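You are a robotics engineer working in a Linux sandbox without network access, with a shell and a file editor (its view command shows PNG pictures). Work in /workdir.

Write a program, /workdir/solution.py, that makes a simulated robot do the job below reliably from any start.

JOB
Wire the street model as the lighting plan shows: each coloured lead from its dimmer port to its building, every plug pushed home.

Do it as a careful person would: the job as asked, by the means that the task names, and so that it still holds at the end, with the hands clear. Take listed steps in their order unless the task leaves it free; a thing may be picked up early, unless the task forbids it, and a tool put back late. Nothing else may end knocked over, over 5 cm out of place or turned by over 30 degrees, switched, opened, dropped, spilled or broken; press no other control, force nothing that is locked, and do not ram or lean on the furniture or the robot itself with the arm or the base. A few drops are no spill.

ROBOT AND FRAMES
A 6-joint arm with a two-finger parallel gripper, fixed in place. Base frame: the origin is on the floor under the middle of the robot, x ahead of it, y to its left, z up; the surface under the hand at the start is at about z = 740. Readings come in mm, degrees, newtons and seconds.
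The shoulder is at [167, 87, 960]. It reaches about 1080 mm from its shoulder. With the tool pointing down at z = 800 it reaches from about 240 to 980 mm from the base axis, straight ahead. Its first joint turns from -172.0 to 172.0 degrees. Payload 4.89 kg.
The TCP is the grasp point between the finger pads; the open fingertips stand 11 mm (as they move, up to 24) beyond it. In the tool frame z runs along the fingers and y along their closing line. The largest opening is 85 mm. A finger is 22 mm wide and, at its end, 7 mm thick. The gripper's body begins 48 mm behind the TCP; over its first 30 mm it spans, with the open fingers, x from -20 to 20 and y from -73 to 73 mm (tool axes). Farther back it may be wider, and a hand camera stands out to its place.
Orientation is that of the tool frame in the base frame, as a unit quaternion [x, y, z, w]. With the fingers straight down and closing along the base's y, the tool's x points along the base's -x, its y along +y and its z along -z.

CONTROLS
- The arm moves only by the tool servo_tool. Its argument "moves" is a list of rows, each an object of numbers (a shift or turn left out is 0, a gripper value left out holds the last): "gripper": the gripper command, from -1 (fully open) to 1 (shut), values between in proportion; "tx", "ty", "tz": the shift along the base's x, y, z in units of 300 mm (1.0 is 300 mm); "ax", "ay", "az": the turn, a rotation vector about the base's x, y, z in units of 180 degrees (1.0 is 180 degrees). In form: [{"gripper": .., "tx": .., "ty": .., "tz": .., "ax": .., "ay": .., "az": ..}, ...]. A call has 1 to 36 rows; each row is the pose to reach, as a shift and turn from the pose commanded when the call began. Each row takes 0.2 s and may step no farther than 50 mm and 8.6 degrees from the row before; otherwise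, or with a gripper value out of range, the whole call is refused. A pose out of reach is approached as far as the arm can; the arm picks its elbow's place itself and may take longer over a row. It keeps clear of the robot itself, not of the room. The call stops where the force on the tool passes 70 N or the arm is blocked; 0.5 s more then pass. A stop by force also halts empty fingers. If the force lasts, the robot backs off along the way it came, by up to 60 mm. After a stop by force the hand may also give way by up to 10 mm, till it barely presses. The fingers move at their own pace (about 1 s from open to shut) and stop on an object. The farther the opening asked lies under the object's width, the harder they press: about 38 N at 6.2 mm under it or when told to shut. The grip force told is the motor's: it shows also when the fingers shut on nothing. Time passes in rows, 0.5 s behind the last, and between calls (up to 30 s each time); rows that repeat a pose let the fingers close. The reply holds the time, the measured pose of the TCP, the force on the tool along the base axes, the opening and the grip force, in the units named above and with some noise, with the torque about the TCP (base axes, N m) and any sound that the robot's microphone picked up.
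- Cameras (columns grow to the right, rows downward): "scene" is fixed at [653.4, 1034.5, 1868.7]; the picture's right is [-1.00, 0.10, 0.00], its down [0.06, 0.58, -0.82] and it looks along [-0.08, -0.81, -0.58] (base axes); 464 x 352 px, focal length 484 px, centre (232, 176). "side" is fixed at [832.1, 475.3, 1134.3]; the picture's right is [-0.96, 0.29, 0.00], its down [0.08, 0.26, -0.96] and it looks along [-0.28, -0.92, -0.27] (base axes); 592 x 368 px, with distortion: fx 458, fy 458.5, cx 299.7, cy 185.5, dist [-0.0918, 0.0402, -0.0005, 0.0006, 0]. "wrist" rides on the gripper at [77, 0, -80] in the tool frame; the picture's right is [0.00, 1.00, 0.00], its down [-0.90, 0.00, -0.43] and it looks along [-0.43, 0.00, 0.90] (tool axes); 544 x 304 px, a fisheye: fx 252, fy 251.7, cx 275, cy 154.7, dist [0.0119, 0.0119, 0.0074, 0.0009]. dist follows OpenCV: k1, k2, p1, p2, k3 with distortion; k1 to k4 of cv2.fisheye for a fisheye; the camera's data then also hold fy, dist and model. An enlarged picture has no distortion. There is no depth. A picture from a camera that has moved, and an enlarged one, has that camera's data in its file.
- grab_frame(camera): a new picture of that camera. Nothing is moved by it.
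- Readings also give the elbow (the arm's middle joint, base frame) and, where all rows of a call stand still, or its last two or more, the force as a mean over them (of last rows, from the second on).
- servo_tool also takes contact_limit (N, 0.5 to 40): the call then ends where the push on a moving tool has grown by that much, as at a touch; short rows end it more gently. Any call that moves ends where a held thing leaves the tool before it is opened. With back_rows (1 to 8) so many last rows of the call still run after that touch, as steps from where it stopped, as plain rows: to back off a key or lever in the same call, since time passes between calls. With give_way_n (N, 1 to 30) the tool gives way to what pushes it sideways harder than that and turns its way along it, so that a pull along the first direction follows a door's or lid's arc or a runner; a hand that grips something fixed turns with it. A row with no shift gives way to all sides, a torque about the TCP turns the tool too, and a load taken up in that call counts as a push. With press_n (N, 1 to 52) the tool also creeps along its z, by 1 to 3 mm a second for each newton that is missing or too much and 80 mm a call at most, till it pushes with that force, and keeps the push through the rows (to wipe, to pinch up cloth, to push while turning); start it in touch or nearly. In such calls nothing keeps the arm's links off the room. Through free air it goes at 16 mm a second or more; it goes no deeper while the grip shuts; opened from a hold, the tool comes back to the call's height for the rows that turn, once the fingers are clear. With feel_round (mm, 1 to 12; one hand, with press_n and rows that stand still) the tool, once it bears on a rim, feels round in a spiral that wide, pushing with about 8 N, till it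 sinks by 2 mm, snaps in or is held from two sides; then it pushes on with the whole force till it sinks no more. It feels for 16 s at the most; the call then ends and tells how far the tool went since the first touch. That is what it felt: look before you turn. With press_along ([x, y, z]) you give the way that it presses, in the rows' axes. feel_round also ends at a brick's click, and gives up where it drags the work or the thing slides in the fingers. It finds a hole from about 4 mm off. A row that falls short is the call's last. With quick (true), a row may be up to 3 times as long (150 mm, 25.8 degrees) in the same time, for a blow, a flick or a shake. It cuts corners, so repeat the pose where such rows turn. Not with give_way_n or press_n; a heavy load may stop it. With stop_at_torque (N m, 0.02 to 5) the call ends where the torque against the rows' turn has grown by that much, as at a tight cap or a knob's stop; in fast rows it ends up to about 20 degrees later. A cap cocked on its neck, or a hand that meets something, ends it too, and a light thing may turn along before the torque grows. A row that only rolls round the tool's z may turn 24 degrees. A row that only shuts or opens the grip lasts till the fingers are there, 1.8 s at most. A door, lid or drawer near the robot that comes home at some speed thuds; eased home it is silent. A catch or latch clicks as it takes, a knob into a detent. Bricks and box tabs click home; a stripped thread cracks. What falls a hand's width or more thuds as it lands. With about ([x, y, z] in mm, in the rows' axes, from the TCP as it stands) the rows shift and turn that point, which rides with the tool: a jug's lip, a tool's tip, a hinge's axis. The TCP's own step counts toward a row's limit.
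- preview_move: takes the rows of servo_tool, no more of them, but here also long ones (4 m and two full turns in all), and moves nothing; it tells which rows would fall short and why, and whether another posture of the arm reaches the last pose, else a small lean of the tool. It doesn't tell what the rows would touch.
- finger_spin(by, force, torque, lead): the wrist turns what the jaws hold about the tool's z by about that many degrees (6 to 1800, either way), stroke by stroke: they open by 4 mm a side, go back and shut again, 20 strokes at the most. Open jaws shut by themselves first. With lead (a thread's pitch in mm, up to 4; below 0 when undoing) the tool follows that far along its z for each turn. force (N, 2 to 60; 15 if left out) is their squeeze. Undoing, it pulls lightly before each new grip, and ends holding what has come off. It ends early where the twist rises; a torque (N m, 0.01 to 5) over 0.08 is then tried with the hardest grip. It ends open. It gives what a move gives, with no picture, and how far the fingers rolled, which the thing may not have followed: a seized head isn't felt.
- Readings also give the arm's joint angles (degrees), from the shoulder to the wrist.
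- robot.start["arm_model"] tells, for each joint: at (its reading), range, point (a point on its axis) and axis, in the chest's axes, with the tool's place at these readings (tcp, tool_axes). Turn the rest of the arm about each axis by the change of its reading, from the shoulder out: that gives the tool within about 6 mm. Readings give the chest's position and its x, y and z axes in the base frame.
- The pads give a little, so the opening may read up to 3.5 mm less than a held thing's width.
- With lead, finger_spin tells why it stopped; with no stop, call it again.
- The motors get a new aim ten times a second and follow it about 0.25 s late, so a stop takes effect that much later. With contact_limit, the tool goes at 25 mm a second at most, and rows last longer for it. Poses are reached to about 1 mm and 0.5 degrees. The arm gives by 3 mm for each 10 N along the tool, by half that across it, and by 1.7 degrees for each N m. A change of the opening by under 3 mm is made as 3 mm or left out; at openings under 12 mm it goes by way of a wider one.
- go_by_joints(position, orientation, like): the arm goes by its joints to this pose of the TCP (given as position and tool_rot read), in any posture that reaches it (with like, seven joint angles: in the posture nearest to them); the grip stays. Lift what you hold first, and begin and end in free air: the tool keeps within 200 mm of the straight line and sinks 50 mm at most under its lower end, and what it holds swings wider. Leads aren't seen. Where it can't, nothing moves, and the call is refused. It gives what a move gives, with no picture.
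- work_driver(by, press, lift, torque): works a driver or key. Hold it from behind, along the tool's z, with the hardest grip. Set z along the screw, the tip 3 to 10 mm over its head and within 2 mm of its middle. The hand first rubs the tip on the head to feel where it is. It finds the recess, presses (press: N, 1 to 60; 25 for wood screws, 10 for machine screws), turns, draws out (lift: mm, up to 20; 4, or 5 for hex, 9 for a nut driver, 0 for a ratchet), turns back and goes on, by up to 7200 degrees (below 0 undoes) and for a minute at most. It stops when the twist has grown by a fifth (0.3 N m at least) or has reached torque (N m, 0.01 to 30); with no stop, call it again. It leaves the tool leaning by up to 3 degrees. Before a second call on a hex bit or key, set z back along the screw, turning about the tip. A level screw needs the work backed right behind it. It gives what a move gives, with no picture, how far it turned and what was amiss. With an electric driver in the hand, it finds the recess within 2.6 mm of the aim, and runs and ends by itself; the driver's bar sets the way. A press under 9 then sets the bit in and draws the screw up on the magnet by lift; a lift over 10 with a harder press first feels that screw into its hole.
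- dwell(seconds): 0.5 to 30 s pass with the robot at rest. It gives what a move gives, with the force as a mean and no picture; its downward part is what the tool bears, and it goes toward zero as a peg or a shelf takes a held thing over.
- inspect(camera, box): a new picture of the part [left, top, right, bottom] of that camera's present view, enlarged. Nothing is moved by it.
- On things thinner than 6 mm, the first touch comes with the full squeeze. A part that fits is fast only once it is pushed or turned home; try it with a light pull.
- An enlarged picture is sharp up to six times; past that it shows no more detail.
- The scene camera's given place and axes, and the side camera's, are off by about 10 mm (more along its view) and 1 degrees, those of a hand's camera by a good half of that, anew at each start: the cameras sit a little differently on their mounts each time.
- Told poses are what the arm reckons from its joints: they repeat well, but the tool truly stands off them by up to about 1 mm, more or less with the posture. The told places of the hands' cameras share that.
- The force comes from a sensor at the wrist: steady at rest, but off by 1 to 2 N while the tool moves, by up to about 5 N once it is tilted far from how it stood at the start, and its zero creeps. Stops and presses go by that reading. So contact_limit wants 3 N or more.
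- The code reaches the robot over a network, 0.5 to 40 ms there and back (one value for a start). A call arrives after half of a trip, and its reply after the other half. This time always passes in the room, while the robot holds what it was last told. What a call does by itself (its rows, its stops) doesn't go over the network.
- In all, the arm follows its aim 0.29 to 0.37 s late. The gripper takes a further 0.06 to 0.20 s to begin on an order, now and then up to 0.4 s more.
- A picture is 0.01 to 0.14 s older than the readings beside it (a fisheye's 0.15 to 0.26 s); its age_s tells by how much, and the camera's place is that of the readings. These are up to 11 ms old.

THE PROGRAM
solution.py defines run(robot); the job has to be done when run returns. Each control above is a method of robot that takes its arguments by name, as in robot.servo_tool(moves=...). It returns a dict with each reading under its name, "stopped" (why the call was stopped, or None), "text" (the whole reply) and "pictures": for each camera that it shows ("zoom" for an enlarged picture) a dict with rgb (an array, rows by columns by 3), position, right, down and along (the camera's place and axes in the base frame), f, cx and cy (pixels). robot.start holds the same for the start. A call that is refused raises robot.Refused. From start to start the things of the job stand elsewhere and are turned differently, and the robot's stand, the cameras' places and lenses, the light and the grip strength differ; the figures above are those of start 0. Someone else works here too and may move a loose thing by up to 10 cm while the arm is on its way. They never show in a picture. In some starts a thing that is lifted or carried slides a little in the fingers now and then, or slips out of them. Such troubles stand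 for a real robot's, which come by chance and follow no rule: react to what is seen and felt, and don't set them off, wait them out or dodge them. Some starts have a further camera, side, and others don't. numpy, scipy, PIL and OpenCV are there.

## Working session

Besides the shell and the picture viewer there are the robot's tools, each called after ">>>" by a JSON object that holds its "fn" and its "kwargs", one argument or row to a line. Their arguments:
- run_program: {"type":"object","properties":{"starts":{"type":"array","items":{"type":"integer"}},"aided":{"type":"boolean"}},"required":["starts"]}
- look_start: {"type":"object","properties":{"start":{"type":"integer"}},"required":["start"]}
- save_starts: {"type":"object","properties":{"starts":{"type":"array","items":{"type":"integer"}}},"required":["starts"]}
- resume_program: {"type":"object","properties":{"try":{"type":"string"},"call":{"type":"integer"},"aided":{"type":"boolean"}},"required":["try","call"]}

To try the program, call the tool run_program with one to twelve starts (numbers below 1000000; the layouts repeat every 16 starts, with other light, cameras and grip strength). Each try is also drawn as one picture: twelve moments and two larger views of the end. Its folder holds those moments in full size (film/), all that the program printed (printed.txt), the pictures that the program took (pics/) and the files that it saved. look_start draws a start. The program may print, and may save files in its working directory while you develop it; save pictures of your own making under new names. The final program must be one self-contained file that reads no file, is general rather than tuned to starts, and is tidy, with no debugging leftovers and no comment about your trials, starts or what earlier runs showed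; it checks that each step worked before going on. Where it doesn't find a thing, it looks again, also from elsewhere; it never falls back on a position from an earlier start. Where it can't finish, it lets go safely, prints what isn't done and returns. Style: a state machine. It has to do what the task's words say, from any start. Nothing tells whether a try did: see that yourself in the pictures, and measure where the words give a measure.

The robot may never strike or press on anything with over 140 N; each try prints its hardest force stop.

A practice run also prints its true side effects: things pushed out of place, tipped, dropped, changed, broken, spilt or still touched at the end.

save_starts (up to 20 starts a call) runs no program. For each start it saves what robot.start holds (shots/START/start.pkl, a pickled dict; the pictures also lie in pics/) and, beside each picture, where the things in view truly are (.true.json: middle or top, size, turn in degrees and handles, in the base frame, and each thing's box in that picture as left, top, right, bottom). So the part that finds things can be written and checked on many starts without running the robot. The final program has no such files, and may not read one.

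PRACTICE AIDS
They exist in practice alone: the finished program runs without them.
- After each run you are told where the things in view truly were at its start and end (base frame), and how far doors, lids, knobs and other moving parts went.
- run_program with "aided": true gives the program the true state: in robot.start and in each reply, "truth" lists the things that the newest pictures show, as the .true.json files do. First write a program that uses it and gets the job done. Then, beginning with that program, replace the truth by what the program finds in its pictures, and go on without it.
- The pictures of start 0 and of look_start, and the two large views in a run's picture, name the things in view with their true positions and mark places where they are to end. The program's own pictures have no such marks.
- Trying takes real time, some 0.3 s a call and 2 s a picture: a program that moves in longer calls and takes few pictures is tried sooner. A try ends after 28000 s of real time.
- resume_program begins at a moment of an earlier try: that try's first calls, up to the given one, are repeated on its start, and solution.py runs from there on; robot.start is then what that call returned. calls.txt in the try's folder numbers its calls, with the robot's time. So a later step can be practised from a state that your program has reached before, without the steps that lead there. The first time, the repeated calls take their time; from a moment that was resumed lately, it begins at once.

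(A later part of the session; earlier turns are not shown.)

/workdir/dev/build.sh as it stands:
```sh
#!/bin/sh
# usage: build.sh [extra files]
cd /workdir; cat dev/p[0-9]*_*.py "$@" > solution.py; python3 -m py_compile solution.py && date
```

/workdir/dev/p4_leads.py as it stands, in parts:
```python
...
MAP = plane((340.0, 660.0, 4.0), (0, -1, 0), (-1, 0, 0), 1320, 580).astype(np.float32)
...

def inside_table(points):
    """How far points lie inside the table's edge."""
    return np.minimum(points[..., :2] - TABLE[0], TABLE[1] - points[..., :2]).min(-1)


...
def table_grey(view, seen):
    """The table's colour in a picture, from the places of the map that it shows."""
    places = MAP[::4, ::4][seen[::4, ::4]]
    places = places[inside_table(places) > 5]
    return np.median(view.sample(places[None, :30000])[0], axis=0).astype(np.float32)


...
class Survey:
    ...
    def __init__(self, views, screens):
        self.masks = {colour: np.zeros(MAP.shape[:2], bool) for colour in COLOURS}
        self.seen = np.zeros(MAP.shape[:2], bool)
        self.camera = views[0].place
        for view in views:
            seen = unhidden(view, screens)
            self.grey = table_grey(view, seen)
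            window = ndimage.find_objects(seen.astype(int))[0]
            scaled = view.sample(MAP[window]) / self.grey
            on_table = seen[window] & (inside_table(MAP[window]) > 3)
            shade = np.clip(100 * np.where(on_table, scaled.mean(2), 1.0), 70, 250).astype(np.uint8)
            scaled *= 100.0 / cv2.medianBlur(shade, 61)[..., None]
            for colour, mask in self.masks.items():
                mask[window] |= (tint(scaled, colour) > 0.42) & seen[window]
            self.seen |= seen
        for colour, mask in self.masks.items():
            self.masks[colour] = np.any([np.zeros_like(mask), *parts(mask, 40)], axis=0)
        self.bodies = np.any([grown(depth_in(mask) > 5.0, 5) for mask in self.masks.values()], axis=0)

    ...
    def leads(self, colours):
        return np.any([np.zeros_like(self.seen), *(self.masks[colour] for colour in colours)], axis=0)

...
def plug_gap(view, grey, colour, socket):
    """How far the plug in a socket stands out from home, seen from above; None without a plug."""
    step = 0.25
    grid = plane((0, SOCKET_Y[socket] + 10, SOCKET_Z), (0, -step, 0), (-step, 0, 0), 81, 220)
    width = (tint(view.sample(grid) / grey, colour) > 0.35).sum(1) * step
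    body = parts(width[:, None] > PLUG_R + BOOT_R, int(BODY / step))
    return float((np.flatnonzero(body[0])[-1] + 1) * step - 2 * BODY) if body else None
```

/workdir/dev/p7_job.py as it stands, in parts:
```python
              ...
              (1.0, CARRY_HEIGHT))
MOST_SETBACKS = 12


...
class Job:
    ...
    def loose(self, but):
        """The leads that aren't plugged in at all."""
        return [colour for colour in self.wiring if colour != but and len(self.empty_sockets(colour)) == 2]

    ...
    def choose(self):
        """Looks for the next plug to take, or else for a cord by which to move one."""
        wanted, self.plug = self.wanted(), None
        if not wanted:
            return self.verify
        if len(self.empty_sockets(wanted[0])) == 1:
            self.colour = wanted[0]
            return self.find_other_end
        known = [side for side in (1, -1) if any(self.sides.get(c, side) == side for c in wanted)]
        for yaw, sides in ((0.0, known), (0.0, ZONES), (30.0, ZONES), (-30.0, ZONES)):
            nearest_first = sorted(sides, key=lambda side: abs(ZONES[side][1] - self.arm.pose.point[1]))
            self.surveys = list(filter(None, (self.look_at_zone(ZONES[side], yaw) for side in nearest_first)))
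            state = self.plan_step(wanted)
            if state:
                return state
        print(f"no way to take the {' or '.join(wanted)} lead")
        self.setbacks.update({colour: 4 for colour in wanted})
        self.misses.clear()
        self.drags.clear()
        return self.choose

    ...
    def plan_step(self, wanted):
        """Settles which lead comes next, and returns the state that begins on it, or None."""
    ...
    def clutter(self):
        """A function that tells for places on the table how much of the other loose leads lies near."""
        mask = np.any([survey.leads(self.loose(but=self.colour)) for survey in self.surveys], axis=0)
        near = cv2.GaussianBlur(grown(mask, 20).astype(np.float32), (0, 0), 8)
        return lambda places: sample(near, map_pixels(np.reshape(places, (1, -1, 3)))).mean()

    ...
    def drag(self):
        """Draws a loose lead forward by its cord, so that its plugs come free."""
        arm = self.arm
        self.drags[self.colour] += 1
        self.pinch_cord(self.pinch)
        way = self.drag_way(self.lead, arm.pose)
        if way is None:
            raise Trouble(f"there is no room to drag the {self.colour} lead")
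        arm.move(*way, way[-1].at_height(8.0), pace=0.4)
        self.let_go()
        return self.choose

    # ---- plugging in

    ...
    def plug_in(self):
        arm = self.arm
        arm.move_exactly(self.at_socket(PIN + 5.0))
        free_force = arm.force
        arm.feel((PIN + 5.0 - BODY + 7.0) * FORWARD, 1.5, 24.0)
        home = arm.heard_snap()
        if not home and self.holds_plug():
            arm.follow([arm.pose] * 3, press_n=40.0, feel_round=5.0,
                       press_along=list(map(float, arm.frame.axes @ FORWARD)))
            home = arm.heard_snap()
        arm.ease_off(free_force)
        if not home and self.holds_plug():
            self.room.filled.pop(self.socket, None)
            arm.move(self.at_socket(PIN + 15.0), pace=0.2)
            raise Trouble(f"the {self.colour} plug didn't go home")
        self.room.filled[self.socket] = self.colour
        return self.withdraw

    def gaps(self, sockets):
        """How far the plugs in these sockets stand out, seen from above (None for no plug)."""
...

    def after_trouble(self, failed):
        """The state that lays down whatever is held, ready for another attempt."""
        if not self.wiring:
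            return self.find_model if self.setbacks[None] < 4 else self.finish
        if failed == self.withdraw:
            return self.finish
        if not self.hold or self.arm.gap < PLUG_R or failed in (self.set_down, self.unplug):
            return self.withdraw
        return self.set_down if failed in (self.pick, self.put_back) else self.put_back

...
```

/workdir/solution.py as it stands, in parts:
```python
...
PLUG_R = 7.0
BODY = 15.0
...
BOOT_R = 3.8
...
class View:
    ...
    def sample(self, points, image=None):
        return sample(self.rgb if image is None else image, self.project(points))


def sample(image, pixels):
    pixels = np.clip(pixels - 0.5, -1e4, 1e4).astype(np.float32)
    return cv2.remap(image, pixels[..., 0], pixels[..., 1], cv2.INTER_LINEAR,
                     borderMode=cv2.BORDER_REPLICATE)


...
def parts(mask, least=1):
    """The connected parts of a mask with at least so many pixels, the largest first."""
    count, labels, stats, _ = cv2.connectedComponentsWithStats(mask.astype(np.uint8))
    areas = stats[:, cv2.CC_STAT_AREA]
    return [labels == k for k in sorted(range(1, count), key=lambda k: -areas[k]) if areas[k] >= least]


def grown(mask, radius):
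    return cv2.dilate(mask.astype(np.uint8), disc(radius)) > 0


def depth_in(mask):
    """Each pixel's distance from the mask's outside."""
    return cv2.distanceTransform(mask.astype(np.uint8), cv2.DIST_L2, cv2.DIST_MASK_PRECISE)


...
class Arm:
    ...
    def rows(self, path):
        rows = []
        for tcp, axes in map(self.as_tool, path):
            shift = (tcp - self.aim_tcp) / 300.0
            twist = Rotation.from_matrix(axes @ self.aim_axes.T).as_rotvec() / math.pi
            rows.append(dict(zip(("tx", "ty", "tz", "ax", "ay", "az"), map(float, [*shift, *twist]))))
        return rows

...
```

```bash
cd /workdir && python3 - <<'E'
def edit(p):
    global s,path
    path=p; s=open(p).read()
def sub(a,b,new):
    global s
    i=s.index(a); j=s.index(b,i) if b else len(s); s=s[:i]+new+s[j:]; open(path,'w').write(s)
def rep(a,b):
    global s
    assert s.count(a)==1,(s.count(a),a); s=s.replace(a,b); open(path,'w').write(s)
edit('dev/p7_job.py')
rep("MOST_SETBACKS = 12\n","# After so many setbacks a lead is given up, and the whole job.\nMOST_SETBACKS = 12\nMOST_IN_ALL = 50\n")
rep("""        if failed == self.withdraw:
            return self.finish
""","""        if failed == self.withdraw and self.worn_out():
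            return self.finish
""")
rep("""        self.let_go()
        return self.check_plug if""","""        self.let_go()
        if self.worn_out():
            return self.finish
        return self.check_plug if""")
rep("""    def after_trouble(self""","""    def worn_out(self):
        return sum(self.setbacks.values()) >= MOST_IN_ALL

    def after_trouble(self""")
rep("""        self.let_go()
        return self.choose

    def let_go""","""        return self.withdraw

    def let_go""")
rep("            state = self.plan_step(wanted)\n","            state = self.surveys and self.plan_step(wanted)\n")
rep("""        mask = np.any([survey.leads(self.loose(but=self.colour)) for survey in self.surveys], axis=0)
""","""        mask = union(survey.leads(self.loose(but=self.colour)) for survey in self.surveys)
""")
edit('dev/p4_leads.py')
rep("""def inside_table(""","""def union(masks):
    return np.any([np.zeros(MAP.shape[:2], bool), *masks], axis=0)


def inside_table(""")
rep("np.any([np.zeros_like(self.seen), *(self.masks[colour] for colour in colours)], axis=0)","union(self.masks[colour] for colour in colours)")
rep("np.any([np.zeros_like(mask), *parts(mask, 40)], axis=0)","union(parts(mask, 40))")
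rep("np.any([grown(depth_in(mask) > 5.0, 5) for mask in self.masks.values()], axis=0)","union(grown(depth_in(mask) > 5.0, 5) for mask in self.masks.values())")
rep("""    return np.median(view.sample(places[None, :30000])[0], axis=0).astype(np.float32)
""","""    colours = view.sample(places[None, :30000]) if len(places) else view.rgb
    return np.median(colours, axis=(0, 1)).astype(np.float32)
""")
rep("""            window = ndimage""","""            if not seen.any():
                continue
            window = ndimage""")
sub("    body = parts(width[:, None]",None,"""    if width[:int(2 * BODY / step)].mean() < 0.6 * PLUG_R:
        return None
    # A cord that lies across the plug cuts its body into pieces.
    pieces = [np.flatnonzero(part) * step for part in parts(width[:, None] > PLUG_R + BOOT_R, int(3.0 / step))]
    return float(max((rows[-1] + step for rows in pieces if rows[0] < 2 * BODY), default=0.0) - 2 * BODY)
""")
E
dev/build.sh; awk 'length>108{print NR": "length}' solution.py | tr '\n' ' '; cat dev/p1_model.py dev/p3_plan.py; python3 -m pyflakes solution.py
```

```text
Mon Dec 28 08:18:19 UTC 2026
421: 110 555: 111 583: 112 606: 111 786: 113 802: 109 902: 109 1177: 113 1183: 109 1211: 112 1230: 110 1242: 113 1248: 109 1259: 109 1279: 110 1288: 113 1373: 121 1409: 110 1415: 111 1420: 109 1422: 110 1431: 119 1432: 118 1491: 118 

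# ---------------------------------------------------------------- finding the model

def correlation(image, pattern, region):
    """How well pattern fits image at each pixel (-1 to 1), compared over region only."""
    weight = region.astype(np.float32) / region.sum()
    pattern = pattern - (pattern * weight).sum()
    mean = cv2.filter2D(image, -1, weight)
    spread = np.maximum(cv2.filter2D(image * image, -1, weight) - mean * mean, 0) + 60.0
    return (cv2.filter2D(image, -1, pattern * weight)
            / np.sqrt(spread * (pattern * pattern * weight).sum()))


def find_dimmer(view, reach=1100.0, step=4.0):
    """The model's rough frame from a picture taken from above, and how well it fits (0 to 1).

    It looks for the dimmer's dark top between the two light streets, with its five numerals.
    """
    count, half, behind_front = int(2 * reach / step), int(140 / step), 30.0
    grid = plane((-reach, -reach, TABLE_Z + DIMMER_TOP), (step, 0, 0), (0, step, 0), count, count)
    top = view.sample(grid, view.rgb.mean(2).astype(np.float32))
    usable = view.shows(grid, 25) & (unit(grid - view.place)[..., 2] < -0.55)

    def match(yaw):
        local = plane((-half * step, -half * step, 0), (step, 0, 0), (0, step, 0),
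                      2 * half + 1, 2 * half + 1) @ turn("z", yaw)
        x, y = local[..., 0] + behind_front, local[..., 1]
        numerals = (abs(x - 19) < 12) & (abs((y + 18) % 36 - 18) < 7) & (abs(y) < 85)
        pattern = np.where(abs(y) > 98, 1.0, 0.8 * numerals).astype(np.float32)
        pattern = cv2.GaussianBlur(pattern, (0, 0), 0.8)
        whole = (x > 2) & (x < np.where(abs(y) < 88, 76, 56)) & (abs(y) < 130)
        strip = (x > 4) & (x < 48) & (abs(y) < 86)
        score = np.minimum(correlation(top, pattern, whole), correlation(top, pattern, strip))
        score *= usable & (grid @ heading(yaw) > 200)
        best = np.unravel_index(np.argmax(score), score.shape)
        return score[best], yaw, grid[best]

    rough = max(map(match, range(-180, 180, 6)), key=lambda m: m[0])[1]
    score, yaw, point = max(map(match, range(rough - 5, rough + 6)), key=lambda m: m[0])
    return Frame(point - behind_front * heading(yaw) - DIMMER_TOP * UP, yaw), float(score)


def socket_places():
    return np.stack([np.zeros(len(SOCKET_Y)), SOCKET_Y, np.full(len(SOCKET_Y), SOCKET_Z)], 1)


def find_hole(view, guess, span):
    """The middle of a socket's dark hole on the model's front within span of guess, or None."""
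    step, half = 0.25, 26
    count = 2 * (half + int(span / step)) + 1
    corner = guess + np.array([0.0, 1.0, 1.0]) * step * (count // 2)
    grid = plane(corner, (0, -step, 0), (0, 0, -step), count, count)
    if not view.shows(guess, 10):
        return None
    grey = view.sample(grid).mean(2).astype(np.float32)
    rows, columns = np.mgrid[-half:half + 1, -half:half + 1]
    radius = np.hypot(rows, columns) * step
    scores = cv2.matchTemplate(grey, (radius > 3.2).astype(np.float32), cv2.TM_CCOEFF_NORMED)
    _, score, _, (left, top) = cv2.minMaxLoc(scores)
    patch = grey[top:top + 2 * half + 1, left:left + 2 * half + 1]
    light, dark = np.median(patch[(radius > 5) & (radius < 6.5)]), np.median(patch[radius < 2])
    if score < 0.85 or dark > 0.6 * light:
        return None
    weight = np.clip((light - patch) / (light - dark) - 0.15, 0, 0.7) * (radius < 5)
    return (grid[top:top + 2 * half + 1, left:left + 2 * half + 1]
            * weight[..., None]).sum((0, 1)) / weight.sum()


def fit_model(sightings, frame):
    """Fits the model's frame and the camera's mount to (told view, socket, pixel) sightings.

    Returns both, and the median misfit in pixels.
    """
    views = {id(view): view for view, _, _ in sightings}
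    sockets = socket_places()

    def misfit(x):
        seen = {key: view.corrected(x[4:]).project(Frame(x[:3], x[3]).to_base(sockets))
                for key, view in views.items()}
        errors = [seen[id(view)][socket] - pixel for view, socket, pixel in sightings]
        prior = np.r_[(x[2] - TABLE_Z) / 10.0, x[4:7] / 20.0, x[7:] / 2.0]
        return np.concatenate(errors + [prior])

    fit = least_squares(misfit, np.r_[frame.origin, frame.yaw, np.zeros(6)], loss="soft_l1",
                        f_scale=0.5)
    errors = np.linalg.norm(fit.fun[:2 * len(sightings)].reshape(-1, 2), axis=1)
    return Frame(fit.x[:3], fit.x[3]), fit.x[4:], float(np.median(errors))


# ---------------------------------------------------------------- reading the plan

# The card leans back. Places on it are measured to the left of its middle, and up its slope.
CARD_LEAN = math.radians(30.0)
CARD_BOX = ((-10, -210, 0), (180, 210, 264))
BAR_ENDS = np.array([126.0, -37.0])
ROWS_UP = 217.5 - 33.8 * np.arange(5)


def on_card(card, left, up):
    left, up = np.broadcast_arrays(left, up)
    return card.to_base(np.stack([up * math.sin(CARD_LEAN), left, 4.5 + up * math.cos(CARD_LEAN)], -1))


def find_bar(view, colour):
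    """The pixels of both ends of the plan's drawing of a lead, the left one first, or None."""
    rgb = view.rgb.astype(np.float32)
    light = rgb.mean(2)
    paper = np.median(rgb[light >= np.percentile(light, 92)], axis=0)
    for bar in parts(tint(1.6 * rgb / paper, colour) > 0.45, 150)[:6]:
        if np.median(light[grown(bar, 6) & ~grown(bar, 3)]) < 0.8 * paper.mean():
            continue
        depth = depth_in(bar)
        blocks = parts(depth > 0.62 * depth.max())
        if len(blocks) == 2:
            ends = np.array([pixels_of(grown(b, 0.6 * depth.max()) & bar).mean(0) for b in blocks])
            if np.linalg.norm(ends[0] - ends[1]) > 8 * depth.max():
                return ends[np.argsort(-view.ray(ends)[:, 1])]
    return None


def find_card(view):
    """The card's frame and the colours of its rows from the top down, or None.

    The white lead's row is the one that the four coloured drawings leave free.
    """
    bars = {colour: find_bar(view, colour) for colour in COLOURS if colour != "white"}
    if any(bar is None for bar in bars.values()):
        return None
    order = sorted(bars, key=lambda colour: -view.ray(bars[colour].mean(0))[2])
    seen = np.array([bars[colour] for colour in order])

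    def fit(white_row):
        up = np.delete(ROWS_UP, white_row)[:, None]
        return least_squares(lambda x: (view.project(on_card(Frame((*x[:2], 0), x[2]), BAR_ENDS, up))
                                        - seen).ravel(), (250.0, 0.0, 0.0))

    fits = [fit(row) for row in range(len(ROWS_UP))]
    white_row = int(np.argmin([f.cost for f in fits]))
    best = fits[white_row]
    if np.abs(best.fun).max() > 0.03 * np.linalg.norm(seen[0, 0] - seen[0, 1]):
        return None
    order.insert(white_row, "white")
    return Frame((*best.x[:2], 0), best.x[2]), order


def word_shape(view, grid):
    """The ink of the word on a grid of points, cut out and scaled to a standard size."""
    grey = view.sample(grid).mean(2).astype(np.float32)
    light, dark = np.percentile(grey, (75, 3))
    ink = np.clip((light - grey) / max(light - dark, 1.0), 0, 1)
    rows = parts((ink > 0.5).mean(1)[:, None] > 0.08)
    if not rows:
        return np.zeros(24 * 120)
    ink = ink[rows[0][:, 0]]
    columns = np.flatnonzero((ink > 0.5).mean(0) > 0.08)
    shape = cv2.resize(ink[:, columns[0]:columns[-1] + 1], (120, 24), interpolation=cv2.INTER_AREA)
    shape = cv2.GaussianBlur(shape, (0, 0), 1.5)
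    return unit((shape - shape.mean()).ravel())


def name_on_model(view, socket):
    return word_shape(view, plane((0, SOCKET_Y[socket] + 27, 64.5), (0, -0.2, 0), (0, 0, -0.2), 270, 85))


def name_on_card(view, card, row):
    return word_shape(view, on_card(card, np.arange(-55, -206, -0.5),
                                    ROWS_UP[row] + np.arange(16, -16, -0.5)[:, None]))


def read_plan(view, names):
    """The card's frame and each colour's (port, building) sockets, or None if it is unclear.

    The words on the card are compared with names, the words over the buildings' sockets.
    """
    found = find_card(view)
    if found is None:
        return None
    card, colours = found
    words = np.array([name_on_card(view, card, row) for row in range(len(colours))])
    likeness = words @ np.array([names[socket] for socket in BUILDINGS]).T
    rows, columns = linear_sum_assignment(-likeness)
    if likeness[rows, columns].min() < 0.5 or (likeness.argmax(1) != columns).any():
        return None
    return card, {colours[r]: (PORTS[r], BUILDINGS[c]) for r, c in zip(rows, columns)}
python3.13: No module named pyflakes
```

```bash
cd /workdir && wc -l solution.py dev/p*.py && awk 'length>108 {print FILENAME": "FNR": "length}' dev/p*.py && cat dev/build.sh && cat dev/p0_head.py
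```

```text
  1594 solution.py
   163 dev/p0_head.py
    88 dev/p1_model.py
    40 dev/p2_colour.py
    97 dev/p3_plan.py
   219 dev/p4_leads.py
   219 dev/p5_arm.py
   175 dev/p6_room.py
   593 dev/p7_job.py
  3188 total
dev/p4_leads.py: 33: 110
dev/p4_leads.py: 167: 111
dev/p4_leads.py: 195: 112
dev/p4_leads.py: 218: 111
dev/p5_arm.py: 179: 113
dev/p5_arm.py: 195: 109
dev/p6_room.py: 76: 109
dev/p7_job.py: 176: 113
dev/p7_job.py: 182: 109
dev/p7_job.py: 210: 112
dev/p7_job.py: 229: 110
dev/p7_job.py: 241: 113
dev/p7_job.py: 247: 109
dev/p7_job.py: 258: 109
dev/p7_job.py: 278: 110
dev/p7_job.py: 287: 113
dev/p7_job.py: 372: 121
dev/p7_job.py: 408: 110
dev/p7_job.py: 414: 111
dev/p7_job.py: 419: 109
dev/p7_job.py: 421: 110
dev/p7_job.py: 430: 119
dev/p7_job.py: 431: 118
dev/p7_job.py: 490: 118
#!/bin/sh
# usage: build.sh [extra files]
cd /workdir; cat dev/p[0-9]*_*.py "$@" > solution.py; python3 -m py_compile solution.py && date
"""Wires the street model as its lighting plan shows.

The program is a state machine (class Job). Everything is measured with the wrist camera:
the model's sockets, which also calibrate the camera, the plan, and the leads.

Lengths are in mm, angles in degrees. Most work is done in the model's frame: the origin is
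on the table under the dimmer's middle port, x points into the sockets, y to the left, z up.
"""
import copy
import itertools
import math
from collections import Counter
from dataclasses import dataclass
from functools import cached_property

import cv2
import numpy as np
from scipy import ndimage
from scipy.optimize import least_squares, linear_sum_assignment
from scipy.spatial.transform import Rotation

# The street model.
TABLE_Z = 740.0
TABLE = np.array([(-170.0, -650.0), (530.0, 650.0)])
SOCKET_Y = np.array([243.0, 185.0, 127.0, 72.0, 36.0, 0.0, -36.0, -72.0, -127.0, -185.0])
SOCKET_Z = 37.7
PORTS = (3, 4, 5, 6, 7)
BUILDINGS = (0, 1, 2, 8, 9)
DIMMER_TOP = 68.0
MODEL_BOXES = (((0, 98, 0), (130, 272, 67)), ((0, -90, 0), (90, 90, 69)),
               ((0, -215, 0), (130, -98, 67)), ((60, 102, 60), (126, 272, 135)),
               ((60, -155, 60), (126, -100, 120)), ((60, -210, 60), (126, -160, 150)))

# The leads. A plug's place is the middle of its body; its axis points to the pin.
COLOURS = ("red", "blue", "yellow", "green", "white")
PLUG_R = 7.0
BODY = 15.0
PIN = 24.5
BOOT = 25.0
BOOT_R = 3.8
CORD_R = 2.0

UP = np.array([0.0, 0.0, 1.0])


def unit(v):
    return v / (np.linalg.norm(v, axis=-1, keepdims=True) + 1e-12)


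def heading(yaw):
    return np.array([math.cos(math.radians(yaw)), math.sin(math.radians(yaw)), 0.0])


def yaw_of(v):
    return math.degrees(math.atan2(v[1], v[0]))


def wrap(angle):
    return (angle + 180.0) % 360.0 - 180.0


def turn(axis, angle):
    return Rotation.from_euler(axis, angle, degrees=True).as_matrix()


def tool_axes(yaw, pitch):
    """Fingers down and leaning forward by pitch, the camera behind them, facing along yaw."""
    return turn("z", yaw) @ turn("y", -pitch) @ np.diag([-1.0, 1.0, -1.0])


def disc(radius):
    n = 2 * int(round(radius)) + 1
    return cv2.getStructuringElement(cv2.MORPH_ELLIPSE, (n, n))


class Frame:
    """An upright frame, given in the robot's base frame."""

    def __init__(self, origin, yaw):
        self.origin = np.array(origin, float)
        self.yaw = float(yaw)
        self.axes = turn("z", yaw)

    def to_base(self, points):
        return np.asarray(points, float) @ self.axes.T + self.origin

    def from_base(self, points):
        return (np.asarray(points, float) - self.origin) @ self.axes


class Solid:
    """An upright box between two corners, which are given in a frame of its own."""

    def __init__(self, low, high, frame=Frame((0, 0, 0), 0)):
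        self.low, self.high, self.frame = np.array(low, float), np.array(high, float), frame

    def corners(self, margin=0.0):
        return self.frame.to_base(list(itertools.product(*zip(self.low - margin, self.high + margin))))

    def distance(self, points):
        local = self.frame.from_base(points)
        return np.linalg.norm(np.maximum(np.maximum(self.low - local, local - self.high), 0), axis=-1)


class View:
    """A picture with its camera."""

    def __init__(self, data):
        self.rgb = np.ascontiguousarray(data["rgb"])
        self.place = np.array(data["position"], float)
        self.axes = Rotation.from_matrix([data["right"], data["down"], data["along"]]).as_matrix()
        self.focal = np.array([data["f"], data.get("fy", data["f"])], float)
        self.centre = np.array([data["cx"], data["cy"]], float)
        self.fisheye = np.array(data["dist"], float) if data.get("model") == "fisheye" else None
        self.size = np.array(self.rgb.shape[1::-1])

    def corrected(self, mount):
        """The same picture from a camera that sits off its told place by mount (shift, turn)."""
        view = copy.copy(self)
        view.place = self.place + mount[:3] @ self.axes
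        view.axes = Rotation.from_rotvec(mount[3:], degrees=True).as_matrix().T @ self.axes
        return view

    def seen_in(self, frame):
        view = copy.copy(self)
        view.place = frame.from_base(self.place)
        view.axes = self.axes @ frame.axes
        return view

    def project(self, points):
        q = (np.asarray(points, float) - self.place) @ self.axes.T
        if self.fisheye is None:
            flat = q[..., :2] / np.maximum(q[..., 2:], 1e-3)
        else:
            radius = np.hypot(q[..., 0], q[..., 1]) + 1e-9
            angle = np.arctan2(radius, q[..., 2])
            bent = angle * np.polyval([*self.fisheye[::-1], 1.0], angle ** 2)
            flat = q[..., :2] * (bent / radius)[..., None]
        return self.centre + self.focal * flat

    def ray(self, pixels):
        """Directions through pixels of an enlarged (undistorted) picture."""
        flat = (np.asarray(pixels, float) - self.centre) / self.focal
        return unit(np.concatenate([flat, np.ones_like(flat[..., :1])], -1) @ self.axes)

    def shows(self, points, margin=2):
        pixels = self.project(points)
        return np.all((pixels > margin) & (pixels < self.size - margin), axis=-1)

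    def sample(self, points, image=None):
        return sample(self.rgb if image is None else image, self.project(points))


def sample(image, pixels):
    pixels = np.clip(pixels - 0.5, -1e4, 1e4).astype(np.float32)
    return cv2.remap(image, pixels[..., 0], pixels[..., 1], cv2.INTER_LINEAR,
                     borderMode=cv2.BORDER_REPLICATE)


def plane(corner, across, down, columns, rows):
    """The points of a grid: picture columns step by across, rows by down."""
    return (np.asarray(corner, float) + np.arange(columns)[None, :, None] * np.asarray(across)
            + np.arange(rows)[:, None, None] * np.asarray(down))
```

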